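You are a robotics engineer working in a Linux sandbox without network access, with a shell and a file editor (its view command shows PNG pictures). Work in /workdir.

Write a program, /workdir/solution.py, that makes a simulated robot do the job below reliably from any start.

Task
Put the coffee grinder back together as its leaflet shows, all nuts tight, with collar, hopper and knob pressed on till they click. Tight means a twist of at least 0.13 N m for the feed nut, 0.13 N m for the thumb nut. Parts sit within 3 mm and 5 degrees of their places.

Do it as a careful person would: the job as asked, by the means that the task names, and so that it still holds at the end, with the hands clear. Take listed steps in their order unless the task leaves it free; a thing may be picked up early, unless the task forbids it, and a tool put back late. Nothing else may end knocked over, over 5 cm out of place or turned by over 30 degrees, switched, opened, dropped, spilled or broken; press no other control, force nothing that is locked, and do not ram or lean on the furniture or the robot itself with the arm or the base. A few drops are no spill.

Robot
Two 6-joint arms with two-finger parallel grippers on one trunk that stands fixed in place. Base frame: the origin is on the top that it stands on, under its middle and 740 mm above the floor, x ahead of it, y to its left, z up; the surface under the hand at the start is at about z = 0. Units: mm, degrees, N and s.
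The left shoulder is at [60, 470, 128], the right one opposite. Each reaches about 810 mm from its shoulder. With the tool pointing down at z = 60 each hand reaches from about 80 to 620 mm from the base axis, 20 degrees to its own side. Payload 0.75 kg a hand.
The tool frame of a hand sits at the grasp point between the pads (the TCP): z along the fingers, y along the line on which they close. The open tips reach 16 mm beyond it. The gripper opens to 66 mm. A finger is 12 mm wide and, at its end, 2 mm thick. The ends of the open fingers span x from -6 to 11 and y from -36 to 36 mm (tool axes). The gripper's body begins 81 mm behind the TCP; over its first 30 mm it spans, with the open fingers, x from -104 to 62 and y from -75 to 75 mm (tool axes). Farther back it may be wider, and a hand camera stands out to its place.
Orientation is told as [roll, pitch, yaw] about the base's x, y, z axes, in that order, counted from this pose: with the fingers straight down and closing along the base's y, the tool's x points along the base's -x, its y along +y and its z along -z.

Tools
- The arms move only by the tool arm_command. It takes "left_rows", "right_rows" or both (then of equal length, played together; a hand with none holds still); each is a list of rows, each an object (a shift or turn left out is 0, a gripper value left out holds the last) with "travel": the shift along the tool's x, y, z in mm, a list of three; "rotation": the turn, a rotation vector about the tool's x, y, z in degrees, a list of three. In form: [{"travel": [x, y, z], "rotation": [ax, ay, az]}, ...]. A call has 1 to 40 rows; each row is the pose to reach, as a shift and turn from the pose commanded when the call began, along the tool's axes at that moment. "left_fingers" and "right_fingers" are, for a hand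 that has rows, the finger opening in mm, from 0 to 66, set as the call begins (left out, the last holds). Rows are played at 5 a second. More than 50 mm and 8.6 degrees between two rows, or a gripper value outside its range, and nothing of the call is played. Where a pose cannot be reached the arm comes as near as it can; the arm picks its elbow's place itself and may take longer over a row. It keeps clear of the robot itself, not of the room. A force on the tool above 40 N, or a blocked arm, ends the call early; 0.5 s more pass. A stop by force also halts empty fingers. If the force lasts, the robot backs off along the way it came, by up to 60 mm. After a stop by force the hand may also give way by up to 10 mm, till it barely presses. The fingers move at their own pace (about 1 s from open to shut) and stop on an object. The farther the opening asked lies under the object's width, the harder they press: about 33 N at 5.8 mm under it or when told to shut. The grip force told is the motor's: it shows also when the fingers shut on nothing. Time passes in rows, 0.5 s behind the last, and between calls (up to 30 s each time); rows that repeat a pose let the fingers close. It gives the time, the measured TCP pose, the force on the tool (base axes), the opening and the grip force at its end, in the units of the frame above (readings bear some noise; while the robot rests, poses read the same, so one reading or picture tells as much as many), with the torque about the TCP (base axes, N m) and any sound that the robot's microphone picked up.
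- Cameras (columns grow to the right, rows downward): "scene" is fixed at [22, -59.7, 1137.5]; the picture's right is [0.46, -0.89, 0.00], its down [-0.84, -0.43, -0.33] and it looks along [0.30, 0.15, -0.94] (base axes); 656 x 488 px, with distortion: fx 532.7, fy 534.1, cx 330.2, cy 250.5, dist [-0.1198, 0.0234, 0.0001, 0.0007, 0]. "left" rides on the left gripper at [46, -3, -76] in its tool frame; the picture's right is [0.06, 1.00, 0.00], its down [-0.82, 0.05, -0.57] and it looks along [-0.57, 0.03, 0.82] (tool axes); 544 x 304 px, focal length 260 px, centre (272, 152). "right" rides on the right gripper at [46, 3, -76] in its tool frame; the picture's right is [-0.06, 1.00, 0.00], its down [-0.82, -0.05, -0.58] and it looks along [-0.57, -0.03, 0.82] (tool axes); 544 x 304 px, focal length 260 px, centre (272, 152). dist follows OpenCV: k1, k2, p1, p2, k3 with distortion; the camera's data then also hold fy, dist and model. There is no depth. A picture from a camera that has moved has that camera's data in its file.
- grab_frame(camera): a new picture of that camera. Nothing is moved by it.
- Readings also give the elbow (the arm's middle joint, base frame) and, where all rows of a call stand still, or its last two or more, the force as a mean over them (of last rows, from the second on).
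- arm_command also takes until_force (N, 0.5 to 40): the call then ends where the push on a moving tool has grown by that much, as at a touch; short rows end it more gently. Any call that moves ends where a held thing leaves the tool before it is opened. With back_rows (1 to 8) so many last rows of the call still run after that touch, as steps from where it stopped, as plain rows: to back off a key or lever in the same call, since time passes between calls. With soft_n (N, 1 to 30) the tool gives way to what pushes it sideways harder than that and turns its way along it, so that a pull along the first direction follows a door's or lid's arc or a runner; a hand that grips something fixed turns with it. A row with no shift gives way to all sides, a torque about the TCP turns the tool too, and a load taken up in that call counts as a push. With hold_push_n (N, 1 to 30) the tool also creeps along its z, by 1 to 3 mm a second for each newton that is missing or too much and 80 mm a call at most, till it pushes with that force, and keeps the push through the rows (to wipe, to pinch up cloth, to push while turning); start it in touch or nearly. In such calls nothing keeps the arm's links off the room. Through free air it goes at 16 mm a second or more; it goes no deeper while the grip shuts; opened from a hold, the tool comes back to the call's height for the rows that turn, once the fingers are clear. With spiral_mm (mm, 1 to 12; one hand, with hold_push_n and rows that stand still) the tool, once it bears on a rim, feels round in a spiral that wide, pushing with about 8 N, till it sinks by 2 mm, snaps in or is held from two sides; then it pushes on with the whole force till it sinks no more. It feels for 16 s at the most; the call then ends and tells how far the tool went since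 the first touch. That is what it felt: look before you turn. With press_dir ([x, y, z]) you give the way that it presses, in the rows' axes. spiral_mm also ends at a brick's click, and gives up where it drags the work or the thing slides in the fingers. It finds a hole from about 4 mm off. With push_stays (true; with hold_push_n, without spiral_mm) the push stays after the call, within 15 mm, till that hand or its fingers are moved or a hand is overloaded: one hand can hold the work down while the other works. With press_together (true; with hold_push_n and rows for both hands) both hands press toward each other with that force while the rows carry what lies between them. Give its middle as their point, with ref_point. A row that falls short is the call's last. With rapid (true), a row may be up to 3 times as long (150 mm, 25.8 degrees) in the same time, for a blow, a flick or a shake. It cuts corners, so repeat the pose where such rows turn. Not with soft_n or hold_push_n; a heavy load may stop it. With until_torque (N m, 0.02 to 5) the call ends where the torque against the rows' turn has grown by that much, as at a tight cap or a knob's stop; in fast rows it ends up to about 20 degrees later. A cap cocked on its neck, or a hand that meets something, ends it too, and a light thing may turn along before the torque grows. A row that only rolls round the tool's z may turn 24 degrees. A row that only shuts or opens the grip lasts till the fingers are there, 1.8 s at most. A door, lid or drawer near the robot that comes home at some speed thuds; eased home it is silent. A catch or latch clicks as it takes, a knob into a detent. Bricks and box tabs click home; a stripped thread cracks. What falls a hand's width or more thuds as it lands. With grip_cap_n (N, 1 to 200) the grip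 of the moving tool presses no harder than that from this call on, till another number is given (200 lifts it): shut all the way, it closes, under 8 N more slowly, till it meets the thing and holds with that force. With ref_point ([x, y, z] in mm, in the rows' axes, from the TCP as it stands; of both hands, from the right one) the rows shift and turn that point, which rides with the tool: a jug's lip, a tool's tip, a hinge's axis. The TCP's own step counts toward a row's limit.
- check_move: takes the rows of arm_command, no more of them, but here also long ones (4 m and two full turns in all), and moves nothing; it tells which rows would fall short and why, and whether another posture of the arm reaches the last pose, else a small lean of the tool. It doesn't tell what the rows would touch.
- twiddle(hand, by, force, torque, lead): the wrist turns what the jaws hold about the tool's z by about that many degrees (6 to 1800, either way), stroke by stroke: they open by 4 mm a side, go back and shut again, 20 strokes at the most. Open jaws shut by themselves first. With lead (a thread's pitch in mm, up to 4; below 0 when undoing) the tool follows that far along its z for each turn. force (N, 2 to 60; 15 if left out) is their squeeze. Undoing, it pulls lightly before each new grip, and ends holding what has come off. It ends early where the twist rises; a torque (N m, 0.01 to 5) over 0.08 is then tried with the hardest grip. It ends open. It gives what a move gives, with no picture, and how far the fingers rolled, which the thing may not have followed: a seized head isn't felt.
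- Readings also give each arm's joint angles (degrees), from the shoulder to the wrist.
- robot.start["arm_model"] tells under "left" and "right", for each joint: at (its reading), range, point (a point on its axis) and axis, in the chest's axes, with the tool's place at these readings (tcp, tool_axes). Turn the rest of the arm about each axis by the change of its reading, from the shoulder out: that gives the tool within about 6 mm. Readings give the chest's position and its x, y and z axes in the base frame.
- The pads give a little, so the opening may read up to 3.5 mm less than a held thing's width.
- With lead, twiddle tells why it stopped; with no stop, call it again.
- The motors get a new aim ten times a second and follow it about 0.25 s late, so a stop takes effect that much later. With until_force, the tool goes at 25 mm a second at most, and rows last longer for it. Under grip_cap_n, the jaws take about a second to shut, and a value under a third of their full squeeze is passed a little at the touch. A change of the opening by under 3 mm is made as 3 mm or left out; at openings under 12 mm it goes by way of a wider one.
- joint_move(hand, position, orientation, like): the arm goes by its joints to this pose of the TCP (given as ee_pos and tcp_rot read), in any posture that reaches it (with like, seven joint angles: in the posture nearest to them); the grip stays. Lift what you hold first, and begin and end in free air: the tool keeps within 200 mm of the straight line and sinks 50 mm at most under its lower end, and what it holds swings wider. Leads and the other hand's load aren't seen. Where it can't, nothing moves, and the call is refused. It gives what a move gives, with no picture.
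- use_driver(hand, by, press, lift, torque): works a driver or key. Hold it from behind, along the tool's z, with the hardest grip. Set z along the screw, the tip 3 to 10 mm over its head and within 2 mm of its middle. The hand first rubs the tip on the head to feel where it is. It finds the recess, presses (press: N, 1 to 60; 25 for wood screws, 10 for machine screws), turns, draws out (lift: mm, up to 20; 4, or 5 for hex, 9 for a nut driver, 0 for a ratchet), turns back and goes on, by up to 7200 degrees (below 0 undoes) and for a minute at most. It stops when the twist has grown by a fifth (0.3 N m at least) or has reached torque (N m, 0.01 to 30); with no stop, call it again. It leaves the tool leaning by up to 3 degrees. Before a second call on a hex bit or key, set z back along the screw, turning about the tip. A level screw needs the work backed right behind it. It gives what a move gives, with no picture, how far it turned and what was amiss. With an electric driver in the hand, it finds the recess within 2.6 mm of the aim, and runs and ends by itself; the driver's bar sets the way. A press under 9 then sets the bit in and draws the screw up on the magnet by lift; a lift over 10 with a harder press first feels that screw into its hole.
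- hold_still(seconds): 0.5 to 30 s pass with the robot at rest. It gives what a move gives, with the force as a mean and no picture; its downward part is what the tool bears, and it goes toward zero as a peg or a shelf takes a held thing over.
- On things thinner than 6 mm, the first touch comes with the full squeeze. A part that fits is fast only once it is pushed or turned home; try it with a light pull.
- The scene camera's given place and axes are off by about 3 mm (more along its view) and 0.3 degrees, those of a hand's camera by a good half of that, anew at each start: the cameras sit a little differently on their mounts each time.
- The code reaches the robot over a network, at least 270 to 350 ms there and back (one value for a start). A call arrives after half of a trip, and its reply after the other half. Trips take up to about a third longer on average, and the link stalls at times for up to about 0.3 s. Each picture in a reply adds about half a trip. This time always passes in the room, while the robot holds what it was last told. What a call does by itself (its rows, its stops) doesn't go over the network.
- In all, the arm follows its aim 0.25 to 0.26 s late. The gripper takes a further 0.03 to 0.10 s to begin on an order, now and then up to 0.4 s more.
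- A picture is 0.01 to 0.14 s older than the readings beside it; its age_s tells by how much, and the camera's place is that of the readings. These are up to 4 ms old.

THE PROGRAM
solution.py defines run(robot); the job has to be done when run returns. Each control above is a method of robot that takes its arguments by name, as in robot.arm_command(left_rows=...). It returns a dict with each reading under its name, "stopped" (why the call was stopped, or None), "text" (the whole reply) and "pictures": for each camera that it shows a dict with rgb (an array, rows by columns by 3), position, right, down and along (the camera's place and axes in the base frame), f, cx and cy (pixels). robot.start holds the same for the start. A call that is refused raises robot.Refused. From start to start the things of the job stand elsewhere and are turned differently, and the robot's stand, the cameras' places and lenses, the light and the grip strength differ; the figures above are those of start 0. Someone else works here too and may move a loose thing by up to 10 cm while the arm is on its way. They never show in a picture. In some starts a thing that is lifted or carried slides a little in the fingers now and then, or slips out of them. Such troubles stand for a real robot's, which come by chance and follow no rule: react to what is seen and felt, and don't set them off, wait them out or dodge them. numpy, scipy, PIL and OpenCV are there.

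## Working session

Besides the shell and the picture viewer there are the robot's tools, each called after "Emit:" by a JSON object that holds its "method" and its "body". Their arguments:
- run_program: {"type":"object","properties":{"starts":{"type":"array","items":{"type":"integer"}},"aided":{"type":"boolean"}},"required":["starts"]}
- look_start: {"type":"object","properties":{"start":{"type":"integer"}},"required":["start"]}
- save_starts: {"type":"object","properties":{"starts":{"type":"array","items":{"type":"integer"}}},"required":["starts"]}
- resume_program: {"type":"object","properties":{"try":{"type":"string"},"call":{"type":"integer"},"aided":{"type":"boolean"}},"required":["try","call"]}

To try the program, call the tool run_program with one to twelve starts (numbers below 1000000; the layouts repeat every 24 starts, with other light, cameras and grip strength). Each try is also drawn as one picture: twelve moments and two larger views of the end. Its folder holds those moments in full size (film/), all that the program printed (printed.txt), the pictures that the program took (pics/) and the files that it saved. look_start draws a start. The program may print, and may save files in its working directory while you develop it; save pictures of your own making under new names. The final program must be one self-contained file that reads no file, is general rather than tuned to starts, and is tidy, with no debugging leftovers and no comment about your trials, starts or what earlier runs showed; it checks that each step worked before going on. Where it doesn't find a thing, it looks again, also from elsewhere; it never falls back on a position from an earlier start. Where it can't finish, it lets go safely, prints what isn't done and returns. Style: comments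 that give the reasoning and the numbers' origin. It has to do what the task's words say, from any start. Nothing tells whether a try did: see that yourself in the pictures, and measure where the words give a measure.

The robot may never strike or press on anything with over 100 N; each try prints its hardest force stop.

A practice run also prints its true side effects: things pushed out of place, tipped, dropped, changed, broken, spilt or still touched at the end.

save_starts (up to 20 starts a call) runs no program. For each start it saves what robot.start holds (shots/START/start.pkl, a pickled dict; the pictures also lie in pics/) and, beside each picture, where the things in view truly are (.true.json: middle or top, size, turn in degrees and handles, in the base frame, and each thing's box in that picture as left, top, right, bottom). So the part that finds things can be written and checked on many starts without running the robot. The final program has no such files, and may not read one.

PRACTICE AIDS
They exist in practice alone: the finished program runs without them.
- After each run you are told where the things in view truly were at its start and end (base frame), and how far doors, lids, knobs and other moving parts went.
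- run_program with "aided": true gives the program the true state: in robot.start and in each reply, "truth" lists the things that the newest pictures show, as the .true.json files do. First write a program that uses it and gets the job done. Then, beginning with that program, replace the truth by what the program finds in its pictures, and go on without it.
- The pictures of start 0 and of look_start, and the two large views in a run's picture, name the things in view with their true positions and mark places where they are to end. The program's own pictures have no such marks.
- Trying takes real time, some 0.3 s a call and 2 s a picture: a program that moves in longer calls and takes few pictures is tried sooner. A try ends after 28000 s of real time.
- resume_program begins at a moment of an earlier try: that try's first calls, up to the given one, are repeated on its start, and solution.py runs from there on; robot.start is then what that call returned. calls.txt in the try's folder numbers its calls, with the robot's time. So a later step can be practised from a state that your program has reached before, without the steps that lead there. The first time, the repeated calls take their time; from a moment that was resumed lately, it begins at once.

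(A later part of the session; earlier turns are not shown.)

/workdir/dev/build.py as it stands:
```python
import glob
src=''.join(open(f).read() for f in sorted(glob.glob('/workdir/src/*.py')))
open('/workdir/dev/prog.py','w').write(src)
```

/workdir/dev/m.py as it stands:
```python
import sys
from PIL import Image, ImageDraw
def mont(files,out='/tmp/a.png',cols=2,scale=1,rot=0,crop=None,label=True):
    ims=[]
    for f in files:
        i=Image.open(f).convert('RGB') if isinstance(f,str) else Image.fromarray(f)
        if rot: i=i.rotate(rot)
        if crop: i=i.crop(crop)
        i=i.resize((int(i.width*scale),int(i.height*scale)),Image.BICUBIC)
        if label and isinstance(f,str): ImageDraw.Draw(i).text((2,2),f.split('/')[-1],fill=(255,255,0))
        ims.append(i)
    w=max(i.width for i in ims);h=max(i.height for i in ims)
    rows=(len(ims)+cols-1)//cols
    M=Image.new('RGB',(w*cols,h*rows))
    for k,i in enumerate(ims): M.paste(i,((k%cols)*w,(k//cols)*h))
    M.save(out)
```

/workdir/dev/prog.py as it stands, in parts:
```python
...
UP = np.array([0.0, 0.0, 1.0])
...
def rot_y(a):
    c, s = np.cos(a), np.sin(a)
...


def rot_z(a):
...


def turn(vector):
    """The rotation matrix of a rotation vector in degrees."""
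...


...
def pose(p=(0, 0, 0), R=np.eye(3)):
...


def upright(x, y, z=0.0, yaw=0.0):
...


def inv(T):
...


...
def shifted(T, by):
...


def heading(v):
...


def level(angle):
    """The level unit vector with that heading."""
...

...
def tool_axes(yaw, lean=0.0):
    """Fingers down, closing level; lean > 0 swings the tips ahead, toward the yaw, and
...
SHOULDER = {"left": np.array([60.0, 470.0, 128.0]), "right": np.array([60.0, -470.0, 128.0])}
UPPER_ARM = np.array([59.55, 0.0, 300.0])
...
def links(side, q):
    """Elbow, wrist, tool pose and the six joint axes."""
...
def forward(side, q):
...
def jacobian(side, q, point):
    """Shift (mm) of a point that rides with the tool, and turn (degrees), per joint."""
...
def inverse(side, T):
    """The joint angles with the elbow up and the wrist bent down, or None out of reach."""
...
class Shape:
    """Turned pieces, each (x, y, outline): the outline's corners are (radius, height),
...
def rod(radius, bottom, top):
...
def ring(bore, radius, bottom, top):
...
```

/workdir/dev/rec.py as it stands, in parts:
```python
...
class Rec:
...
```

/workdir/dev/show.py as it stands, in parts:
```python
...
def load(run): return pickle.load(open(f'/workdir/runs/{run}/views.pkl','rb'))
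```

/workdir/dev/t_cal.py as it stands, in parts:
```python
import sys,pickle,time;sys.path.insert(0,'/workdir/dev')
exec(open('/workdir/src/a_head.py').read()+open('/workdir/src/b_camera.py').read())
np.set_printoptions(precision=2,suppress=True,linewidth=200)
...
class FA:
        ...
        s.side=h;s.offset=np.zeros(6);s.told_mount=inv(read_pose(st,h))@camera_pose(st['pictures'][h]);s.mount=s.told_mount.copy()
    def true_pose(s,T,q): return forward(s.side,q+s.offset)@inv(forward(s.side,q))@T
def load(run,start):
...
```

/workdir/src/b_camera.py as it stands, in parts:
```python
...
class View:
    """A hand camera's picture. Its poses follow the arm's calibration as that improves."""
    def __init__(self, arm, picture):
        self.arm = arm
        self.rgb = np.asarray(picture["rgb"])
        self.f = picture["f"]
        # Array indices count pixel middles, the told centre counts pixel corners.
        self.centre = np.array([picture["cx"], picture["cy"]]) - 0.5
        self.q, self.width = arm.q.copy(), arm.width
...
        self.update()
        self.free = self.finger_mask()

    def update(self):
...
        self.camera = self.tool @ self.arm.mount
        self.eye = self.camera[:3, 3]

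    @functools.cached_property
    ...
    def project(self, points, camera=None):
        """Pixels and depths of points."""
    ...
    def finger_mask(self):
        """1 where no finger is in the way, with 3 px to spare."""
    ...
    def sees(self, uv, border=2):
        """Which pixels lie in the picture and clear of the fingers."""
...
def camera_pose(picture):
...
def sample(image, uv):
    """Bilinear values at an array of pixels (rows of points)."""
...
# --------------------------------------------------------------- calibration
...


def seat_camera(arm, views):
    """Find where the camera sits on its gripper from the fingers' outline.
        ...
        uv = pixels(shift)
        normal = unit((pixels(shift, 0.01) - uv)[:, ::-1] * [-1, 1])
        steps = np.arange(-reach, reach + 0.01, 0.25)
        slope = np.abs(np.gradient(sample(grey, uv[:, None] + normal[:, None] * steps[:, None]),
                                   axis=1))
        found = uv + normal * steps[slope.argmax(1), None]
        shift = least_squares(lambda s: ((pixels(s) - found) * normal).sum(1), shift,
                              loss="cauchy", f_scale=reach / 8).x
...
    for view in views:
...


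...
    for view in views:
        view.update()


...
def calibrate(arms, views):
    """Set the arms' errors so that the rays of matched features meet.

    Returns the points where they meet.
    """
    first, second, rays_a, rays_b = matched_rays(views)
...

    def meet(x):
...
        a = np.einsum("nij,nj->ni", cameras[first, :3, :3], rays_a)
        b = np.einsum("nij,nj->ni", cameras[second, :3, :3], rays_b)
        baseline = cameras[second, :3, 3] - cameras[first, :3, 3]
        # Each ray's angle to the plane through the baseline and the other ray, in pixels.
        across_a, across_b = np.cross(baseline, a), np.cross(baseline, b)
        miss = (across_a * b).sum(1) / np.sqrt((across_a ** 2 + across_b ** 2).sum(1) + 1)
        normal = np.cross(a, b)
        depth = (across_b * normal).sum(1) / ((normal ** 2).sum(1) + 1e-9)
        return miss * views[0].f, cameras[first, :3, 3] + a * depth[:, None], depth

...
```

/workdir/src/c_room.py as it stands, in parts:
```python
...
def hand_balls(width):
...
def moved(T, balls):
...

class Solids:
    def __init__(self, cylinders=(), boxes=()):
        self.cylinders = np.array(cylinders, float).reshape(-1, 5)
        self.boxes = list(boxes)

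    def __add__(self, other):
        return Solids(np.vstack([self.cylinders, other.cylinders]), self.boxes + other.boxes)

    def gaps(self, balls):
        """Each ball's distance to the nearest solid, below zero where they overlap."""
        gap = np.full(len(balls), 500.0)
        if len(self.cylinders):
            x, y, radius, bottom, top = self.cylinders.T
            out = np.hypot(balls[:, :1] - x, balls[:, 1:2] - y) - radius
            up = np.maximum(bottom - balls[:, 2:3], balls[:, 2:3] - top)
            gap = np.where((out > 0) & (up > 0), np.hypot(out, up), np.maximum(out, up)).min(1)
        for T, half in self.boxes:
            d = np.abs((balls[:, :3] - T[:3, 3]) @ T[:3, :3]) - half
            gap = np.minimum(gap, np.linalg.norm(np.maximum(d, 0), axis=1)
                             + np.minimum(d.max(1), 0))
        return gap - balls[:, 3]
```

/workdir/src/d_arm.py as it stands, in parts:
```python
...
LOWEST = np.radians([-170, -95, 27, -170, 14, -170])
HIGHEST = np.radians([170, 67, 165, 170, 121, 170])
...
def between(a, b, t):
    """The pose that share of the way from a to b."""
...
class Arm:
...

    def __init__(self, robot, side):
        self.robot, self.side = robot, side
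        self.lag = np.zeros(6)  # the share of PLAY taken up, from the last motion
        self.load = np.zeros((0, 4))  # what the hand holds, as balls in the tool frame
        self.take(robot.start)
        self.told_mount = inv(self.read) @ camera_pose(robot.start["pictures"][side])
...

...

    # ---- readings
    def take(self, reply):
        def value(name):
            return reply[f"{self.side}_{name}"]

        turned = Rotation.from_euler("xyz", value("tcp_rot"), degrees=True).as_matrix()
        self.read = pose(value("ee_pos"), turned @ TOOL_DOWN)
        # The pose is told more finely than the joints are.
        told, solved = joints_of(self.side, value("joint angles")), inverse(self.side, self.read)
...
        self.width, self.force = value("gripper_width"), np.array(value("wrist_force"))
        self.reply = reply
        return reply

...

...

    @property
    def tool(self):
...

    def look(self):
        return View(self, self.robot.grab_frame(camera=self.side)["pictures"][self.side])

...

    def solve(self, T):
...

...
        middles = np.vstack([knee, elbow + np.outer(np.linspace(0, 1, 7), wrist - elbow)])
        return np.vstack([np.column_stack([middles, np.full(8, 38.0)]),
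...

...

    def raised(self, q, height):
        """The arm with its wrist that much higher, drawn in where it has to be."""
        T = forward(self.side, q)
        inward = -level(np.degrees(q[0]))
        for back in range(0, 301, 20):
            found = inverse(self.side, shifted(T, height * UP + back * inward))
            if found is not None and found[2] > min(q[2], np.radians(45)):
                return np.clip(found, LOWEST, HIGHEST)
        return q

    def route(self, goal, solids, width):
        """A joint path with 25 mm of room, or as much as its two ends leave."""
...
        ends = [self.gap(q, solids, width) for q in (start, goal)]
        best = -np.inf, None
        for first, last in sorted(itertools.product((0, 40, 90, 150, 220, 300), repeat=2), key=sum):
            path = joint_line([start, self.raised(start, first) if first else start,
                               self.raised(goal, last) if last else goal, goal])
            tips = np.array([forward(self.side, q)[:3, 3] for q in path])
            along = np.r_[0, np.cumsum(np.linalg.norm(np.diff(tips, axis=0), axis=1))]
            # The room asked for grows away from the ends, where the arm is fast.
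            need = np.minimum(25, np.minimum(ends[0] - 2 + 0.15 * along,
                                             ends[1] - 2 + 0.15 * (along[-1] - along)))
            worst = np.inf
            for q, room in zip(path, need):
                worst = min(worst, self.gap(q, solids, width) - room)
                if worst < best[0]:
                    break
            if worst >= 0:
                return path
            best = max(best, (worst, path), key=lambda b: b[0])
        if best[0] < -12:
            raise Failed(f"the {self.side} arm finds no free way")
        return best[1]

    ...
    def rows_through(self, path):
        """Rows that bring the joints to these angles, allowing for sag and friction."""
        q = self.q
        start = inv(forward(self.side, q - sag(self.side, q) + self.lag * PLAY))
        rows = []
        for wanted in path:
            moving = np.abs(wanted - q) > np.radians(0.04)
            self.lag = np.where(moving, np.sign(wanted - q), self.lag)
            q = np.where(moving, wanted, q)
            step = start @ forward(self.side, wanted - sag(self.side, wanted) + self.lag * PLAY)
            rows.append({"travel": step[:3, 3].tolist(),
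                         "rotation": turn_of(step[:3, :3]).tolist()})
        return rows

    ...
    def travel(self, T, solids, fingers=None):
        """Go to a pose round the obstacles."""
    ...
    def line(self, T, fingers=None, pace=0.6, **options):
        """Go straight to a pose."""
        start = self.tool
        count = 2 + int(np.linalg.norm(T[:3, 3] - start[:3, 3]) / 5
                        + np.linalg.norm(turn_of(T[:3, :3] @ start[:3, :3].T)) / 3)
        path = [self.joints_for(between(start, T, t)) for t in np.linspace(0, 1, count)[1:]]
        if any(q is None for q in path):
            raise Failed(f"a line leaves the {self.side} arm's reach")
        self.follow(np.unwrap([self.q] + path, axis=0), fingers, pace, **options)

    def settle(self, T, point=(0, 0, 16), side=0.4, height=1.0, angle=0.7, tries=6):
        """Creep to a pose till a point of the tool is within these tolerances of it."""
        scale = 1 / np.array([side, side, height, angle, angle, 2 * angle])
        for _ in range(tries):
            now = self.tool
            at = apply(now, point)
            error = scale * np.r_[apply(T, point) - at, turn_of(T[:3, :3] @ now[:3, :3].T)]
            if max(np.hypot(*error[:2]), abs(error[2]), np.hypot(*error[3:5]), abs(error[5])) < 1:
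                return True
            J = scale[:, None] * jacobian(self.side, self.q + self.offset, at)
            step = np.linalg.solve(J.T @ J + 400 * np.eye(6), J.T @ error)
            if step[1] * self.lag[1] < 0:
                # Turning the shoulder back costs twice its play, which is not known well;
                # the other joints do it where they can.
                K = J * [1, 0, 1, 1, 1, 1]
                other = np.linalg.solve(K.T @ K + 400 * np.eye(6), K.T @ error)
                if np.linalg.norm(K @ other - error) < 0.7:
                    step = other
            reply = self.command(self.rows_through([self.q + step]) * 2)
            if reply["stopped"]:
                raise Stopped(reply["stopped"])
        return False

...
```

View /tmp/a.png

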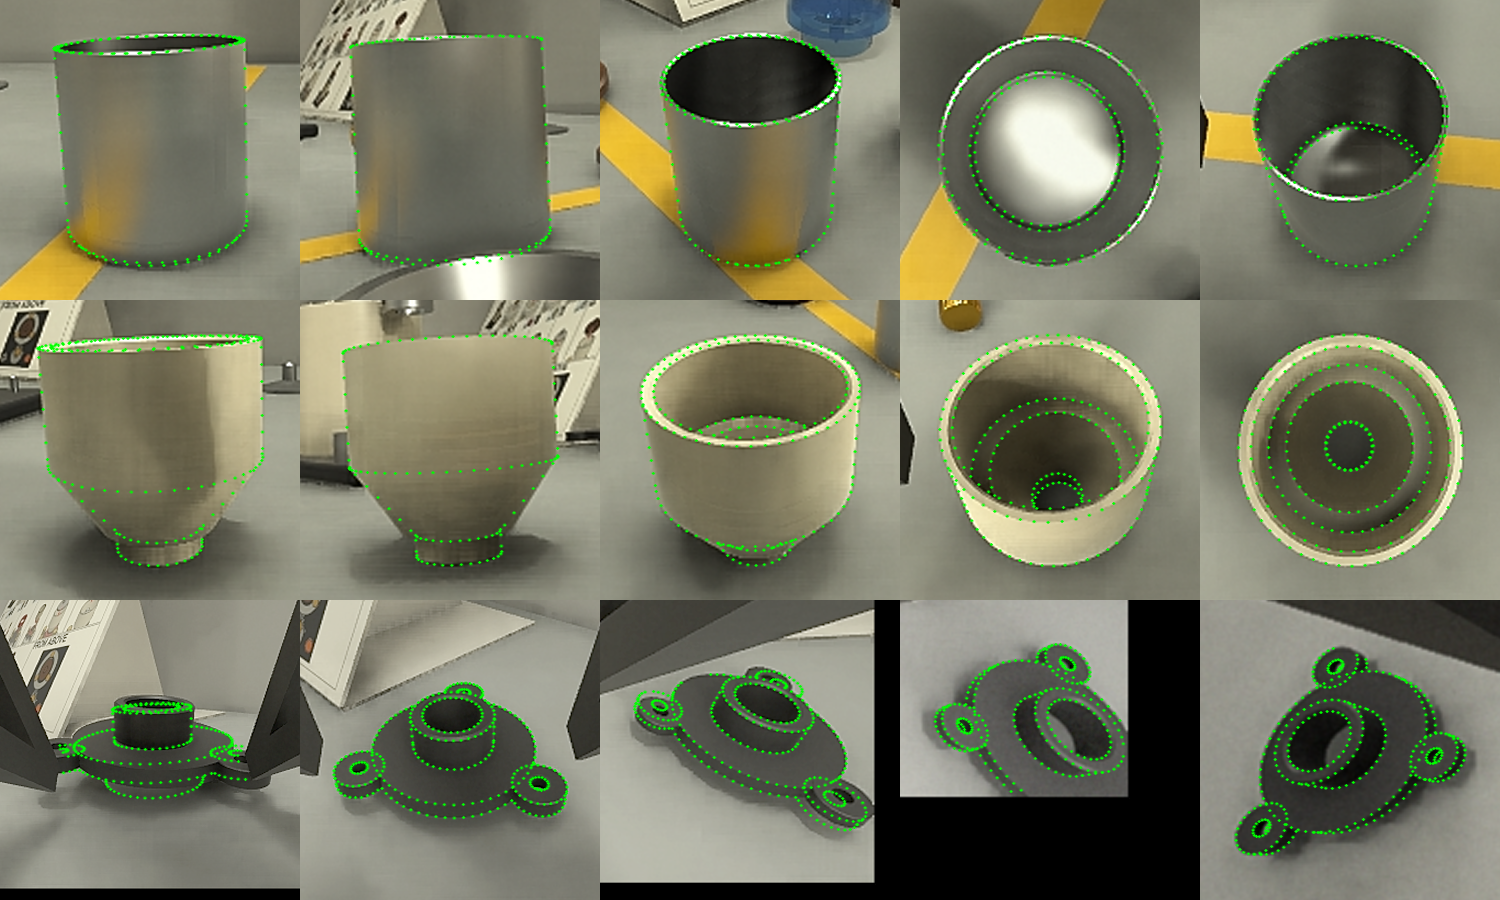

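```bash
cd /workdir; cat > src/f_parts.py <<'E'

# --------------------------------------------------------------------- parts
# All sizes were measured by fitting these outlines to close pictures from several sides.
# A part's frame has its origin under its foot, as it stands in the grinder. The grinder's
# frame lies on the table under the tower's axis, with x to its front.

PLATE_TOP, CHAMBER_FLOOR, TOWER_TOP, STUD_TOP, SHAFT_TOP = 14.0, 124.0, 143.0, 175.0, 155.0
STUDS = [tuple(42 * level(a)[:2]) for a in (60, 180, 300)]
SOCKET, PIN, BRACKET, CUP_MARK = (98, -58), (98, 58), (78, 0), (90, 0)
PLATE_CORNERS = [(x, y, PLATE_TOP) for x, y in ((-56, -76), (124.5, -76), (124.5, 76), (-56, 76))]
BASE = Shape(
    (0, 0, [(0, PLATE_TOP), (52, PLATE_TOP), (52, 125), (52, TOWER_TOP), (28.8, TOWER_TOP),
            (28.8, CHAMBER_FLOOR), (3.6, CHAMBER_FLOOR), (3.6, TOWER_TOP), (2.2, TOWER_TOP),
            (2.2, SHAFT_TOP), (0, SHAFT_TOP)]),
    *[(*stud, rod(2.9, TOWER_TOP, STUD_TOP)) for stud in STUDS],
    (*SOCKET, ring(10.1, 14.1, PLATE_TOP, 31.7)), (*PIN, rod(2.6, PLATE_TOP, 25)),
    (*BRACKET, ring(11.2, 17, 113, 121)),
    (*CUP_MARK, [(25.3, PLATE_TOP), (26.9, PLATE_TOP)]),
    lines=zip(PLATE_CORNERS, PLATE_CORNERS[1:] + PLATE_CORNERS[:1]))


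class Kind:
    """A sort of part: its shape and colour, where the fingers take it (height on its
    axis, and its width there) and where in the grinder each of that sort belongs."""

    def __init__(self, name, outline, colour, grip, seats, more=()):
        self.name, self.colour, self.shape = name, colour, Shape((0, 0, outline), *more)
        self.grip_height, self.grip_width = grip
        self.seats = [upright(*seat) for seat in seats]
        self.round = not more


WASHER = Kind("thrust washer", ring(4.2, 12.7, 0, 8), "brass", (6.2, 25.4), [(0, 0, 124)])
CARRIER = Kind("burr carrier", [(4.1, 0), (26, 0), (26, 3.6), (8.1, 3.6), (8.1, 12.4), (4.1, 12.4)],
               "red", (9.6, 16.2), [(0, 0, 132)])
BURR = Kind("lower burr", [(9.3, 0), (24, 0), (24, 8), (9.3, 7.5)],
            "steel", (6.4, 48), [(0, 0, 135.6)])
FEED_NUT = Kind("feed nut", [(0, 0), (11.3, 0), (11.3, 2.6), (9.4, 2.6), (9.4, 21), (4.9, 25.2),
                             (0, 25.2)], "black", (13.5, 18.8), [(0, 0, 144.4)])
SPRING = Kind("die spring", ring(4, 5.8, 0, 14.5), "blue", (9.5, 11.6),
              [(*stud, TOWER_TOP) for stud in STUDS])
HOLDER = Kind("upper burr holder", [(12.8, 0), (23, 0), (23, 12), (35.9, 12), (35.9, 18.6),
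                                    (17.9, 19), (17.9, 34), (12.8, 34)],
              "black", (26.5, 35.8), [(0, 0, 146)],
              [(*stud, ring(3.5, 10.1, 12, 18.6)) for stud in STUDS])
THUMB_NUT = Kind("thumb nut", [(3.8, 0), (7.4, 0), (7.4, 13), (9.6, 15), (9.6, 26.8), (0, 26.8),
                               (0, 10), (3.8, 10)],
                 "brass", (21, 19.4), [(*stud, 164.6) for stud in STUDS])
COLLAR = Kind("grind collar", ring(18.4, 26.7, 0, 12.5), "red", (8.5, 53.4), [(0, 0, 165)])
HOPPER = Kind("hopper", [(9, 0), (12.4, 0), (12.4, 6.5), (30, 27.2), (30, 59.5), (26.7, 59.5),
                         (26.7, 30), (20.8, 30), (9, 7.5)], "cream", (48, 60), [(0, 0, 174)])
GUARD = Kind("bean guard", [(0, 0), (25.5, 0), (25.5, 2.6), (5.1, 7.2), (5.1, 21.7), (0, 21.7)],
             "steel", (15, 10.2), [(0, 0, 204)])
LID = Kind("hopper lid", [(0, 0), (25.1, 0), (25.1, 5.7), (30.4, 5.7), (30.4, 10.7), (28.9, 12.3),
                          (7.4, 15.8), (7.4, 17.8), (10, 17.8), (10, 26.7), (8, 28.8), (0, 28.8)],
           "wood", (22.5, 20), [(0, 0, 227.8)])
BRUSH = Kind("brush", [(0, 0), (8.9, 0), (8.9, 37), (6.9, 40), (6.9, 48.5), (8.3, 66), (0, 66)],
             "wood", (31, 17.8), [(*SOCKET, PLATE_TOP)])
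KNOB = Kind("knob", [(0, 0), (12.8, 0), (12.8, 16.7), (11.1, 19), (0, 19)],
            "orange", (11, 25.6), [(*PIN, PLATE_TOP)])
SPOUT = Kind("spout", [(0, 0), (9.4, 0), (9.4, 25.7), (14, 25.7), (14, 39.6), (12, 41.6), (0, 41.6)],
             "brass", (34, 28), [(*BRACKET, 95.3)])
CUP = Kind("dosing cup", [(0, 0), (25.5, 0), (26.9, 1.6), (26.9, 54.7), (25.8, 54.7), (25.8, 3.8),
                          (24.3, 2.3), (0, 2.3)], "steel", (38, 53.8), [(*CUP_MARK, PLATE_TOP)])
# In the leaflet's order.
KINDS = (WASHER, CARRIER, BURR, FEED_NUT, SPRING, HOLDER, THUMB_NUT, COLLAR, HOPPER, GUARD, LID,
         BRUSH, KNOB, SPOUT, CUP)
E
python - <<'E'
p='/workdir/src/c_room.py';s=open(p).read()
old=s[s.index("def arm_balls"):s.index("class Solids")]
s=s.replace(old,'');open(p,'w').write(s)

p='/workdir/src/d_arm.py';s=open(p).read()
def rep(a,b):
    global s
    assert a in s,a
    s=s.replace(a,b)
rep('''    """One arm. All poses given to it are true ones, not those of its readings."""''','''    """One arm. Its poses are true ones, not those of its readings; joint angles are as read."""''')
rep('''        self.offset = np.zeros(6)  # true minus read joint angles
        self.lag = np.zeros(6)     # the share''','''        self.lag = np.zeros(6)  # the share''')
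rep('''        self.mount = self.told_mount.copy()
''','''        self.camera_seat = self.told_mount
        self.set_errors(np.zeros(len(ERROR_SPREAD)))

    def set_errors(self, errors):
        self.errors = errors
        self.offset = np.radians(errors[:6])
        self.mount = pose(self.camera_seat[:3, 3] + errors[6:9],
                          turn(errors[9:12]) @ self.camera_seat[:3, :3])
        self.stand = (pose(SHOULDER[self.side] + errors[12:15], turn([*errors[15:], 0]))
                      @ pose(-SHOULDER[self.side]))
''')
old=s[s.index("    def true_pose"):s.index("    def look")]
rep(old,'''    def pose_at(self, q):
        return self.stand @ forward(self.side, q + self.offset)

    def joints_for(self, T):
        q = inverse(self.side, inv(self.stand) @ T)
        return None if q is None else q - self.offset

    @property
    def tool(self):
        return self.pose_at(self.q)

''')
old=s[s.index("    def solve"):s.index("    def raised")]
rep(old,'''    def solve(self, T):
        """Joint angles for a pose, or None where the arm can't take it."""
        q = self.joints_for(T)
        return None if q is None or (q < LOWEST).any() or (q > HIGHEST).any() else q

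    def balls(self, q, width, load):
        """The upper arm's knee, the forearm, the hand and its load, in the base frame."""
        elbow, wrist, T, _ = links(self.side, q + self.offset)
        knee = SHOULDER[self.side] + rot_z(q[0]) @ rot_y(q[1]) @ (UPPER_ARM * UP)
        middles = np.vstack([knee, elbow + np.outer(np.linspace(0, 1, 7), wrist - elbow)])
        return np.vstack([np.column_stack([middles, np.full(8, 38.0)]),
                          moved(self.stand @ T, np.vstack([hand_balls(width), load]))])

    def gap(self, q, solids, width):
        """The room left round the arm and its load."""
        balls = self.balls(q, width, self.load)
        return min(solids.gaps(balls).min(), (balls[:, 2] - balls[:, 3]).min())

''')
s=s.replace("self.joints + step","self.q + step").replace("[self.joints] + path","[self.q] + path").replace("start = self.joints","start = self.q").replace("jacobian(self.side, self.joints, at)","jacobian(self.side, self.q + self.offset, at)")
rep("np.asarray(path) - self.offset:","path:")
rep("to these true angles","to these angles")
rep("[inverse(self.side, between(start, T, t)) for","[self.joints_for(between(start, T, t)) for")
rep('''        self.q = solved if solved is not None and np.abs(solved - told).max() < 0.02 else told''','''        self.q = solved if solved is not None and np.abs(solved - told).max() < 0.05 else told''')
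open(p,'w').write(s)

p='/workdir/src/b_camera.py';s=open(p).read()
rep('''        self.read = camera_pose(picture) @ inv(arm.told_mount)
        self.q, self.width = arm.q.copy(), arm.width
        self.update()

    def update(self):
        self.tool = self.arm.true_pose(self.read, self.q)
        self.camera = self.tool @ self.arm.mount
        self.eye = self.camera[:3, 3]
        self.free = self.finger_mask()
''','''        self.q, self.width = arm.q.copy(), arm.width
        # The arm may have crept a little since its last reading.
        self.creep = inv(forward(arm.side, self.q)) @ camera_pose(picture) @ inv(arm.told_mount)
        self.update()
        self.free = self.finger_mask()

    def update(self):
        self.tool = self.arm.pose_at(self.q) @ self.creep
        self.camera = self.tool @ self.arm.mount
        self.eye = self.camera[:3, 3]
''')
rep('''# The fingertips truly lie up to 6 degrees from where they are read. That error is a
# steady offset of each joint, so it is found once, from what the pictures share.
''','''# The fingertips truly lie up to 6 degrees from where they are read. The error is steady,
# so it can be found from what the pictures share. An arm's errors, each with the spread
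# that is to be expected: six joint offsets (degrees); the camera's shift from where the
# fingers put it (mm) and its turn; the shift and the tilt of the arm's own stand.
ERROR_SPREAD = np.array([1.0] * 3 + [3.0] * 3 + [0.4] * 3 + [0.2] * 3 + [2.0] * 3 + [0.4] * 2)
''')
rep('''    arm.mount = shifted(arm.told_mount, shift)
''','''    arm.camera_seat = shifted(arm.told_mount, shift)
    arm.set_errors(arm.errors)
    for view in views:
        view.free = view.finger_mask()


def set_all_errors(arms, views, errors):
    for arm, own in zip(arms, errors.reshape(len(arms), -1)):
        arm.set_errors(own.copy())
    for view in views:
        view.update()
''')
old=s[s.index("    seats = [arm.mount"):s.index("        a = np.einsum")]
rep(old,'''    spread = np.tile(ERROR_SPREAD, len(arms))

    def meet(x):
        set_all_errors(arms, views, x)
        cameras = np.array([view.camera for view in views])
''')
rep('''    for view in views:
        view.update()
    good =''','''    good =''')
rep("Set the joint offsets so","Set the arms' errors so")
open(p,'w').write(s)
E
python dev/build.py
cat > dev/common.py <<'E'
import sys,pickle,time,os;sys.path.insert(0,'/workdir/dev')
from prog import *
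from rec import Rec
np.set_printoptions(precision=2,suppress=True,linewidth=200)
def survey0(arms,solids):
    SURVEY={'left':((250,440),(430,300),(180,240),(290,100)),'right':((280,-280),(400,-170),(190,-150))}
    TURNS=((-120,5),(-65,-15),(-10,10),(45,-12),(100,12))
    V=[]
    for h,a in arms.items(): a.travel(park(h),solids)
    for h,a in arms.items():
        for k,(x,y) in enumerate(SURVEY[h]):
            out=heading(np.array([x,y])-SHOULDER[h][:2])
            for t,l in TURNS[::1 if k%2 else -1]:
                T=pose((x,y,270),tool_axes(out+t*(1 if h=='right' else -1),l));q=a.solve(T)
                if q is None or a.gap(q,solids,66)<0: continue
                a.travel(T,solids);r=a.robot.grab_frame(camera=h);v=View(a,r['pictures'][h]);v.tag='survey';v.truth=r.get('truth');V.append(v)
        a.travel(park(h),solids)
    return V
def park(h): return pose((250,410 if h=='left' else -470,310),tool_axes(0))
E
cat > solution.py <<'E'
import sys; sys.path.insert(0,'/workdir/dev')
from common import *
def run(robot):
    robot=Rec(robot);arms={h:Arm(robot,h) for h in('left','right')}
    solids=Solids([(0,0,55,0,120),(0,0,30,0,1200)],[(pose((300,0,100)),(300,700,100)),(pose((300,715,400)),(900,100,900)),(pose((810,0,400)),(100,900,900))])
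    V=survey0(arms,solids)
    pickle.dump((arms,V),open('views.pkl','wb'))
E
```

```text
(no output)
```

Emit:
{"method": "run_program", "body": {"starts": [0,1,2,3,6,7,9,12], "aided": true}}

```text
start 0: the program ran to its end; ended at 158 s after 73 calls; force stops 0; side effects: none; picture: runs/015_start0/film.png
truly, at the start (base frame, mm): grinder motor base middle [315.0, 67.0, 88.0], turned 91.0 degrees; thrust washer middle [423.0, 463.0, 4.0], turned 69.0 degrees; burr carrier middle [177.0, 326.0, 6.0], turned 45.0 degrees; lower burr middle [132.0, 170.0, 4.0], turned 175.0 degrees; die spring middle [276.0, 280.0, 8.0], turned 89.0 degrees; die spring middle [409.0, 538.0, 8.0], turned -146.0 degrees; die spring middle [256.0, 418.0, 8.0], turned -59.0 degrees; upper burr holder middle [382.0, 274.0, 17.0], turned -129.0 degrees; bean guard middle [135.0, 15.0, 11.0], turned 105.0 degrees; hopper lid middle [318.0, -289.0, 15.0], turned -136.0 degrees; grounds spout middle [443.0, 114.0, 21.0], turned -70.0 degrees; cleaning brush middle [406.0, -103.0, 34.0], turned -165.0 degrees; dosing cup middle [465.0, -178.0, 28.0], turned 102.0 degrees; feed nut middle [237.0, 204.0, 13.0], turned -142.0 degrees; thumb nut middle [591.0, -40.0, 10.0], turned 97.0 degrees; thumb nut middle [511.0, 128.0, 10.0], turned -69.0 degrees
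truly, at the end (base frame, mm): grinder motor base middle [315.0, 67.0, 88.0], turned 91.0 degrees; thrust washer middle [423.0, 463.0, 4.0], turned 69.0 degrees; burr carrier middle [177.0, 326.0, 6.0], turned 45.0 degrees; lower burr middle [132.0, 170.0, 4.0], turned 175.0 degrees; die spring middle [276.0, 280.0, 8.0], turned 89.0 degrees; die spring middle [409.0, 538.0, 8.0], turned -146.0 degrees; die spring middle [256.0, 418.0, 8.0], turned -59.0 degrees; upper burr holder middle [382.0, 274.0, 17.0], turned -129.0 degrees; bean guard middle [135.0, 15.0, 11.0], turned 105.0 degrees; hopper lid middle [318.0, -289.0, 15.0], turned -136.0 degrees; grounds spout middle [443.0, 114.0, 21.0], turned -70.0 degrees; cleaning brush middle [406.0, -103.0, 34.0], turned -165.0 degrees; dosing cup middle [465.0, -178.0, 28.0], turned 102.0 degrees; feed nut middle [237.0, 204.0, 13.0], turned -142.0 degrees; thumb nut middle [591.0, -40.0, 10.0], turned 97.0 degrees; thumb nut middle [511.0, 128.0, 10.0], turned -69.0 degrees

start 1: the program ran to its end; ended at 163 s after 73 calls; force stops 0; side effects: none; picture: runs/015_start1/film.png
truly, at the start (base frame, mm): grinder motor base middle [362.0, 25.0, 88.0], turned -90.0 degrees; thrust washer middle [438.0, 159.0, 4.0], turned -94.0 degrees; burr carrier middle [204.0, 302.0, 6.0], turned 45.0 degrees; lower burr middle [372.0, 432.0, 4.0], turned -110.0 degrees; die spring middle [574.0, 37.0, 8.0], turned -72.0 degrees; die spring middle [434.0, 403.0, 8.0], turned 42.0 degrees; upper burr holder middle [433.0, 307.0, 17.0], turned -119.0 degrees; bean guard middle [524.0, -87.0, 11.0], turned -50.0 degrees; hopper lid middle [193.0, -117.0, 15.0], turned 89.0 degrees; grounds spout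 middle [280.0, 281.0, 21.0], turned 46.0 degrees; cleaning brush middle [271.0, 134.0, 34.0], turned 80.0 degrees; dosing cup middle [420.0, -190.0, 28.0], turned -76.0 degrees; feed nut middle [319.0, 226.0, 13.0], turned 53.0 degrees; thumb nut middle [265.0, 205.0, 10.0], turned 137.0 degrees; thumb nut middle [197.0, -183.0, 10.0], turned 92.0 degrees; thumb nut middle [155.0, -15.0, 10.0], turned 35.0 degrees
truly, at the end (base frame, mm): grinder motor base middle [362.0, 25.0, 88.0], turned -90.0 degrees; thrust washer middle [438.0, 159.0, 4.0], turned -94.0 degrees; burr carrier middle [204.0, 302.0, 6.0], turned 45.0 degrees; lower burr middle [372.0, 432.0, 4.0], turned -110.0 degrees; die spring middle [257.0, 423.0, 8.0], turned 130.0 degrees; die spring middle [574.0, 37.0, 8.0], turned -72.0 degrees; upper burr holder middle [433.0, 307.0, 17.0], turned -119.0 degrees; bean guard middle [524.0, -87.0, 11.0], turned -50.0 degrees; hopper lid middle [193.0, -117.0, 15.0], turned 89.0 degrees; grounds spout middle [280.0, 281.0, 21.0], turned 46.0 degrees; cleaning brush middle [271.0, 134.0, 34.0], turned 80.0 degrees; dosing cup middle [420.0, -190.0, 28.0], turned -76.0 degrees; feed nut middle [319.0, 226.0, 13.0], turned 53.0 degrees; thumb nut middle [265.0, 205.0, 10.0], turned 137.0 degrees; thumb nut middle [197.0, -183.0, 10.0], turned 92.0 degrees; thumb nut middle [155.0, -15.0, 10.0], turned 35.0 degrees

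start 2: the program ran to its end; ended at 164 s after 73 calls; force stops 0; side effects: none; picture: runs/015_start2/film.png
truly, at the start (base frame, mm): grinder motor base middle [398.0, 106.0, 88.0], turned -93.0 degrees; thrust washer middle [403.0, 243.0, 4.0], turned -124.0 degrees; burr carrier middle [188.0, 269.0, 6.0], turned -1.0 degrees; lower burr middle [271.0, 375.0, 4.0], turned 85.0 degrees; die spring middle [446.0, 234.0, 8.0], turned 122.0 degrees; upper burr holder middle [391.0, 409.0, 17.0], turned 146.0 degrees; bean guard middle [100.0, -27.0, 11.0], turned 110.0 degrees; hopper lid middle [475.0, -80.0, 15.0], turned -172.0 degrees; grounds spout middle [383.0, -38.0, 21.0], turned -168.0 degrees; cleaning brush middle [545.0, -67.0, 34.0], turned -94.0 degrees; dosing cup middle [593.0, 79.0, 28.0], turned -114.0 degrees; feed nut middle [272.0, 47.0, 13.0], turned -90.0 degrees; thumb nut middle [235.0, -76.0, 10.0], turned -127.0 degrees; thumb nut middle [96.0, -209.0, 10.0], turned -61.0 degrees; thumb nut middle [247.0, 182.0, 10.0], turned 21.0 degrees; grind collar middle [206.0, -3.0, 7.0], turned -46.0 degrees
truly, at the end (base frame, mm): grinder motor base middle [398.0, 106.0, 88.0], turned -93.0 degrees; thrust washer middle [403.0, 243.0, 4.0], turned -124.0 degrees; burr carrier middle [188.0, 269.0, 6.0], turned -1.0 degrees; lower burr middle [271.0, 375.0, 4.0], turned 85.0 degrees; die spring middle [193.0, 219.0, 8.0], turned 161.0 degrees; die spring middle [446.0, 234.0, 8.0], turned 122.0 degrees; bean guard middle [100.0, -27.0, 11.0], turned 110.0 degrees; hopper lid middle [475.0, -80.0, 15.0], turned -172.0 degrees; grounds spout middle [383.0, -38.0, 21.0], turned -168.0 degrees; cleaning brush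 middle [545.0, -67.0, 34.0], turned -94.0 degrees; dosing cup middle [593.0, 79.0, 28.0], turned -114.0 degrees; feed nut middle [272.0, 47.0, 13.0], turned -90.0 degrees; thumb nut middle [235.0, -76.0, 10.0], turned -127.0 degrees; thumb nut middle [96.0, -209.0, 10.0], turned -61.0 degrees; thumb nut middle [247.0, 182.0, 10.0], turned 21.0 degrees; grind collar middle [206.0, -3.0, 7.0], turned -46.0 degrees

start 3: the program ran to its end; ended at 160 s after 73 calls; force stops 0; side effects: none; picture: runs/015_start3/film.png
truly, at the start (base frame, mm): grinder motor base middle [337.0, 5.0, 88.0], turned -95.0 degrees; thrust washer middle [530.0, -42.0, 4.0], turned -157.0 degrees; burr carrier middle [468.0, 386.0, 6.0], turned 32.0 degrees; lower burr middle [416.0, 281.0, 4.0], turned 66.0 degrees; die spring middle [284.0, 206.0, 8.0], turned 81.0 degrees; die spring middle [483.0, 36.0, 8.0], turned 67.0 degrees; upper burr holder middle [364.0, 177.0, 17.0], turned 89.0 degrees; bean guard middle [487.0, -226.0, 11.0], turned -27.0 degrees; hopper lid middle [336.0, -203.0, 15.0], turned -149.0 degrees; grounds spout middle [305.0, 316.0, 21.0], turned 94.0 degrees; cleaning brush middle [365.0, -131.0, 34.0], turned 125.0 degrees; dosing cup middle [149.0, -36.0, 28.0], turned 163.0 degrees; feed nut middle [320.0, 264.0, 13.0], turned -125.0 degrees; thumb nut middle [145.0, -275.0, 10.0], turned 22.0 degrees; thumb nut middle [477.0, -82.0, 10.0], turned -87.0 degrees; thumb nut middle [57.0, -139.0, 10.0], turned -113.0 degrees
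truly, at the end (base frame, mm): grinder motor base middle [337.0, 5.0, 88.0], turned -95.0 degrees; thrust washer middle [530.0, -42.0, 4.0], turned -157.0 degrees; burr carrier middle [468.0, 386.0, 6.0], turned 32.0 degrees; lower burr middle [416.0, 281.0, 4.0], turned 66.0 degrees; die spring middle [224.0, 130.0, 8.0], turned -13.0 degrees; upper burr holder middle [364.0, 177.0, 17.0], turned 89.0 degrees; bean guard middle [487.0, -226.0, 11.0], turned -27.0 degrees; hopper lid middle [336.0, -203.0, 15.0], turned -149.0 degrees; grounds spout middle [305.0, 316.0, 21.0], turned 94.0 degrees; cleaning brush middle [365.0, -131.0, 34.0], turned 125.0 degrees; dosing cup middle [149.0, -36.0, 28.0], turned 163.0 degrees; feed nut middle [320.0, 264.0, 13.0], turned -125.0 degrees; thumb nut middle [145.0, -275.0, 10.0], turned 22.0 degrees; thumb nut middle [477.0, -82.0, 10.0], turned -87.0 degrees; thumb nut middle [57.0, -139.0, 10.0], turned -113.0 degrees; grind collar middle [121.0, 107.0, 7.0], turned 151.0 degrees

start 6: the program ran to its end; ended at 164 s after 73 calls; force stops 0; side effects: none; picture: runs/015_start6/film.png
truly, at the start (base frame, mm): grinder motor base middle [381.0, 24.0, 88.0], turned -94.0 degrees; thrust washer middle [159.0, 174.0, 4.0], turned -39.0 degrees; burr carrier middle [119.0, -47.0, 6.0], turned -11.0 degrees; lower burr middle [262.0, 383.0, 4.0], turned 101.0 degrees; die spring middle [462.0, 229.0, 8.0], turned 35.0 degrees; die spring middle [228.0, 175.0, 8.0], turned 67.0 degrees; die spring middle [107.0, 306.0, 8.0], turned 110.0 degrees; upper burr holder middle [329.0, 231.0, 17.0], turned 131.0 degrees; bean guard middle [266.0, -323.0, 11.0], turned 85.0 degrees; hopper lid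 middle [309.0, -137.0, 15.0], turned -66.0 degrees; grounds spout middle [537.0, -198.0, 21.0], turned -44.0 degrees; cleaning brush middle [421.0, -148.0, 34.0], turned 108.0 degrees; dosing cup middle [395.0, -232.0, 28.0], turned -153.0 degrees; feed nut middle [393.0, 447.0, 13.0], turned 89.0 degrees; thumb nut middle [148.0, -147.0, 10.0], turned 42.0 degrees; thumb nut middle [243.0, 7.0, 10.0], turned 172.0 degrees
truly, at the end (base frame, mm): grinder motor base middle [381.0, 24.0, 88.0], turned -94.0 degrees; thrust washer middle [159.0, 174.0, 4.0], turned -39.0 degrees; burr carrier middle [119.0, -47.0, 6.0], turned -11.0 degrees; lower burr middle [262.0, 383.0, 4.0], turned 101.0 degrees; die spring middle [228.0, 175.0, 8.0], turned 67.0 degrees; die spring middle [107.0, 306.0, 8.0], turned 110.0 degrees; upper burr holder middle [329.0, 231.0, 17.0], turned 131.0 degrees; bean guard middle [266.0, -323.0, 11.0], turned 85.0 degrees; hopper lid middle [309.0, -137.0, 15.0], turned -66.0 degrees; grounds spout middle [537.0, -198.0, 21.0], turned -44.0 degrees; cleaning brush middle [421.0, -148.0, 34.0], turned 108.0 degrees; dosing cup middle [395.0, -232.0, 28.0], turned -153.0 degrees; feed nut middle [393.0, 447.0, 13.0], turned 89.0 degrees; thumb nut middle [148.0, -147.0, 10.0], turned 42.0 degrees; thumb nut middle [243.0, 7.0, 10.0], turned 172.0 degrees; thumb nut middle [192.0, 98.0, 10.0], turned 138.0 degrees

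start 7: the program ran to its end; ended at 159 s after 73 calls; force stops 0; side effects: none; picture: runs/015_start7/film.png
truly, at the start (base frame, mm): grinder motor base middle [361.0, 97.0, 88.0], turned 85.0 degrees; thrust washer middle [215.0, 183.0, 4.0], turned -52.0 degrees; burr carrier middle [284.0, 317.0, 6.0], turned -161.0 degrees; lower burr middle [149.0, 102.0, 4.0], turned -19.0 degrees; die spring middle [290.0, -19.0, 8.0], turned -87.0 degrees; die spring middle [489.0, 495.0, 8.0], turned -82.0 degrees; die spring middle [191.0, 419.0, 8.0], turned 29.0 degrees; upper burr holder middle [409.0, 321.0, 17.0], turned -31.0 degrees; bean guard middle [90.0, -120.0, 11.0], turned -58.0 degrees; hopper lid middle [355.0, -100.0, 15.0], turned 22.0 degrees; grounds spout middle [326.0, 515.0, 21.0], turned -158.0 degrees; cleaning brush middle [580.0, -247.0, 34.0], turned -37.0 degrees; dosing cup middle [270.0, -201.0, 28.0], turned 18.0 degrees; feed nut middle [295.0, 392.0, 13.0], turned 143.0 degrees; thumb nut middle [252.0, -58.0, 10.0], turned -85.0 degrees; thumb nut middle [386.0, -27.0, 10.0], turned 138.0 degrees
truly, at the end (base frame, mm): grinder motor base middle [361.0, 97.0, 88.0], turned 85.0 degrees; thrust washer middle [215.0, 183.0, 4.0], turned -52.0 degrees; burr carrier middle [284.0, 317.0, 6.0], turned -161.0 degrees; lower burr middle [149.0, 102.0, 4.0], turned -19.0 degrees; die spring middle [290.0, -19.0, 8.0], turned -87.0 degrees; die spring middle [191.0, 419.0, 8.0], turned 29.0 degrees; upper burr holder middle [409.0, 321.0, 17.0], turned -31.0 degrees; bean guard middle [90.0, -120.0, 11.0], turned -58.0 degrees; hopper lid middle [355.0, -100.0, 15.0], turned 22.0 degrees; grounds spout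 middle [326.0, 515.0, 21.0], turned -158.0 degrees; cleaning brush middle [580.0, -247.0, 34.0], turned -37.0 degrees; dosing cup middle [270.0, -201.0, 28.0], turned 18.0 degrees; feed nut middle [295.0, 392.0, 13.0], turned 143.0 degrees; thumb nut middle [252.0, -58.0, 10.0], turned -85.0 degrees; thumb nut middle [386.0, -27.0, 10.0], turned 138.0 degrees; thumb nut middle [433.0, -199.0, 10.0], turned -17.0 degrees

start 9: the program ran to its end; ended at 157 s after 73 calls; force stops 0; side effects: none; picture: runs/015_start9/film.png
truly, at the start (base frame, mm): grinder motor base middle [372.0, 7.0, 88.0], turned 97.0 degrees; thrust washer middle [84.0, 285.0, 4.0], turned 153.0 degrees; burr carrier middle [167.0, 277.0, 6.0], turned 152.0 degrees; lower burr middle [292.0, 278.0, 4.0], turned 42.0 degrees; die spring middle [314.0, 408.0, 8.0], turned -128.0 degrees; die spring middle [378.0, 442.0, 8.0], turned -74.0 degrees; upper burr holder middle [443.0, 246.0, 17.0], turned -74.0 degrees; bean guard middle [338.0, -337.0, 11.0], turned 31.0 degrees; hopper lid middle [553.0, 33.0, 15.0], turned -65.0 degrees; grounds spout middle [444.0, 365.0, 21.0], turned -80.0 degrees; cleaning brush middle [187.0, -20.0, 34.0], turned 108.0 degrees; dosing cup middle [274.0, -226.0, 28.0], turned -45.0 degrees; feed nut middle [104.0, 151.0, 13.0], turned 72.0 degrees; thumb nut middle [392.0, 139.0, 10.0], turned -66.0 degrees; thumb nut middle [236.0, -3.0, 10.0], turned -138.0 degrees; thumb nut middle [103.0, 88.0, 10.0], turned 50.0 degrees
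truly, at the end (base frame, mm): grinder motor base middle [372.0, 7.0, 88.0], turned 97.0 degrees; thrust washer middle [84.0, 285.0, 4.0], turned 153.0 degrees; burr carrier middle [167.0, 277.0, 6.0], turned 152.0 degrees; lower burr middle [292.0, 278.0, 4.0], turned 42.0 degrees; die spring middle [314.0, 408.0, 8.0], turned -128.0 degrees; die spring middle [230.0, 79.0, 8.0], turned 81.0 degrees; upper burr holder middle [443.0, 246.0, 17.0], turned -74.0 degrees; bean guard middle [338.0, -337.0, 11.0], turned 31.0 degrees; hopper lid middle [553.0, 33.0, 15.0], turned -65.0 degrees; grounds spout middle [444.0, 365.0, 21.0], turned -80.0 degrees; cleaning brush middle [187.0, -20.0, 34.0], turned 108.0 degrees; dosing cup middle [274.0, -226.0, 28.0], turned -45.0 degrees; feed nut middle [104.0, 151.0, 13.0], turned 72.0 degrees; thumb nut middle [392.0, 139.0, 10.0], turned -66.0 degrees; thumb nut middle [236.0, -3.0, 10.0], turned -138.0 degrees; thumb nut middle [103.0, 88.0, 10.0], turned 50.0 degrees

start 12: the program ran to its end; ended at 159 s after 73 calls; force stops 0; side effects: none; picture: runs/015_start12/film.png
truly, at the start (base frame, mm): grinder motor base middle [372.0, 203.0, 88.0], turned -91.0 degrees; thrust washer middle [158.0, 149.0, 4.0], turned -165.0 degrees; burr carrier middle [88.0, 276.0, 6.0], turned -2.0 degrees; lower burr middle [269.0, 353.0, 4.0], turned 7.0 degrees; die spring middle [390.0, 319.0, 8.0], turned 19.0 degrees; upper burr holder middle [433.0, 463.0, 17.0], turned -42.0 degrees; bean guard middle [306.0, -131.0, 11.0], turned -174.0 degrees; hopper lid middle [506.0, -73.0, 15.0], turned 87.0 degrees; grounds spout middle [128.0, 199.0, 21.0], turned 122.0 degrees; cleaning brush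 middle [533.0, 100.0, 34.0], turned -114.0 degrees; dosing cup middle [92.0, 36.0, 28.0], turned -173.0 degrees; feed nut middle [387.0, 613.0, 13.0], turned -111.0 degrees; thumb nut middle [214.0, 120.0, 10.0], turned 39.0 degrees; thumb nut middle [377.0, -78.0, 10.0], turned 58.0 degrees; thumb nut middle [224.0, 185.0, 10.0], turned -81.0 degrees; grind collar middle [344.0, 4.0, 7.0], turned -15.0 degrees
truly, at the end (base frame, mm): grinder motor base middle [372.0, 203.0, 88.0], turned -91.0 degrees; thrust washer middle [158.0, 149.0, 4.0], turned -165.0 degrees; burr carrier middle [88.0, 276.0, 6.0], turned -2.0 degrees; lower burr middle [269.0, 353.0, 4.0], turned 7.0 degrees; upper burr holder middle [433.0, 463.0, 17.0], turned -42.0 degrees; bean guard middle [306.0, -131.0, 11.0], turned -174.0 degrees; hopper lid middle [506.0, -73.0, 15.0], turned 87.0 degrees; grounds spout middle [128.0, 199.0, 21.0], turned 122.0 degrees; cleaning brush middle [533.0, 100.0, 34.0], turned -114.0 degrees; dosing cup middle [92.0, 36.0, 28.0], turned -173.0 degrees; thumb nut middle [214.0, 120.0, 10.0], turned 39.0 degrees; thumb nut middle [377.0, -78.0, 10.0], turned 58.0 degrees; thumb nut middle [224.0, 185.0, 10.0], turned -81.0 degrees; grind collar middle [344.0, 4.0, 7.0], turned -15.0 degrees; bean hopper middle [619.0, 120.0, 30.0], turned -24.0 degrees; speed knob middle [282.0, 539.0, 10.0], turned 153.0 degrees
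```

```bash
cd /workdir/dev; cat > prep.py <<'E'
from common import *
for s in (0,1,2,3,6,7,9,12):
    arms,V=pickle.load(open(f'/workdir/runs/015_start{s}/views.pkl','rb'));t=time.time()
    for h,a in arms.items(): seat_camera(a,[v for v in V if v.arm is a])
    P=calibrate(list(arms.values()),V);TR={}
    for v in V:
        for o in v.truth or []: TR[(o['name'],*o['centre'])]=o
    print(s,len(V),len(P),len(TR),round(time.time()-t,1),*[a.errors[[0,1,2,3,4,5,12,13,14,15,16]] for a in arms.values()])
    pickle.dump((arms,V,P,list(TR.values())),open(f'/tmp/sv{s}.pkl','wb'))
print({o['name']:o['size'] for o in TR.values()})
E
python prep.py; cat > cons.py <<'E'
from show import *
X,Y=np.meshgrid(np.arange(680,10,-3.),np.arange(700,-480,-3.),indexing='ij');G=np.stack([X,Y,X*0+6],-1)
ims=[]
for s in (0,9,12):
    arms,V,P,TR=pickle.load(open(f'/tmp/sv{s}.pkl','rb'));C=[];E=[]
    for v in V:
        uv,d=v.project(G);ok=(v.sees(uv.reshape(-1,2),5).reshape(X.shape))&(d>50)&(np.linalg.norm(G-v.eye,axis=2)<560)
        c=sample(v.smooth,uv);tab=np.median(c[ok],0);c=c/tab*130
        e=sample(cv2.GaussianBlur(np.linalg.norm(v.grain,axis=2),(0,0),3),uv)
        c[~ok]=np.nan;e[~ok]=np.nan;C.append(c);E.append(e)
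    import warnings;warnings.simplefilter('ignore')
    c=np.nan_to_num(np.nanmedian(C,0));E=np.sort(E,0);n=np.isfinite(E).sum(0);e=np.nan_to_num(np.take_along_axis(E,(n*0.3).astype(int)[None],0)[0])
    im=np.clip(c,0,255).astype(np.uint8);e=cv2.applyColorMap(np.uint8(np.clip(e*500,0,255)),cv2.COLORMAP_INFERNO)[...,::-1].copy()
    for p in P[P[:,2]>40]: cv2.circle(im,(int((700-p[1])/3),int((680-p[0])/3)),0,(0,255,0))
    ims+=[im,e]
mont(ims,cols=2,scale=2)
E
python cons.py
```

```text
0 34 1524 17 2.8 [-0.26 -0.12  0.04  1.62  1.6  -0.92  0.09 -0.92 -0.47  0.26 -0.13] [ 0.64 -0.19  0.09 -1.41  0.01  2.62 -0.09  0.92  0.47  0.05  0.13]
1 34 1698 18 2.9 [-0.13  0.15  0.97  1.98 -0.91  1.04  0.08 -0.06  0.    0.   -0.18] [ 0.45  0.37 -0.07  0.28 -1.83 -0.99 -0.08  0.06 -0.   -0.    0.18]
2 34 1715 18 2.8 [-1.26  0.   -0.04  3.04  0.37  1.08 -0.2  -0.47 -0.21  0.25 -0.05] [ 0.44 -0.03  0.06 -2.04  1.51 -1.2   0.2   0.47  0.21 -0.11  0.05]
3 34 1490 19 2.6 [-0.07 -0.14  0.3  -1.61 -0.37 -0.87 -0.35  2.05 -0.   -0.14 -0.06] [-1.38  0.   -0.64  2.32  3.92  2.27  0.35 -2.05  0.    0.14  0.05]
6 34 2304 19 2.8 [-0.99  0.07  0.29  4.29 -1.02  0.96  0.01 -2.18  0.15  0.15 -0.17] [ 1.03 -0.14 -0.54 -1.94 -1.68  1.62 -0.01  2.18 -0.15 -0.25  0.17]
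7 34 1003 17 2.2 [ 1.41  0.47  0.12 -5.12 -0.3   0.28  0.52  0.13  0.31 -0.1  -0.13] [ 0.72  0.24 -0.03 -2.91  0.55 -0.98 -0.52 -0.13 -0.31 -0.11  0.13]
9 34 1664 19 2.4 [-0.85  0.03  0.42  3.55  1.19 -0.71 -0.22 -0.85 -0.33  0.28 -0.13] [-0.07 -0.27  0.17  1.27  0.25 -4.2   0.22  0.85  0.33 -0.06  0.13]
12 34 1816 20 2.9 [-1.38 -0.14 -0.5   1.93 -0.24  3.81 -0.56 -0.16 -0.2   0.24 -0.01] [-0.91 -0.1  -0.31  0.38  2.89  1.73  0.56  0.16  0.2  -0.11  0.01]
{'grinder motor base': [156.0, 184.0, 175.0], 'thrust washer': [26.0, 25.0, 8.0], 'burr carrier': [52.0, 52.0, 12.0], 'lower burr': [48.0, 48.0, 8.0], 'die spring': [12.0, 12.0, 15.0], 'upper burr holder': [94.0, 88.0, 34.0], 'bean guard': [51.0, 51.0, 22.0], 'hopper lid': [61.0, 61.0, 29.0], 'grounds spout': [28.0, 28.0, 42.0], 'cleaning brush': [18.0, 18.0, 67.0], 'dosing cup': [54.0, 54.0, 55.0], 'thumb nut': [20.0, 20.0, 27.0], 'grind collar': [54.0, 54.0, 13.0], 'feed nut': [22.0, 22.0, 25.0], 'bean hopper': [61.0, 61.0, 60.0], 'speed knob': [26.0, 26.0, 19.0]}
```

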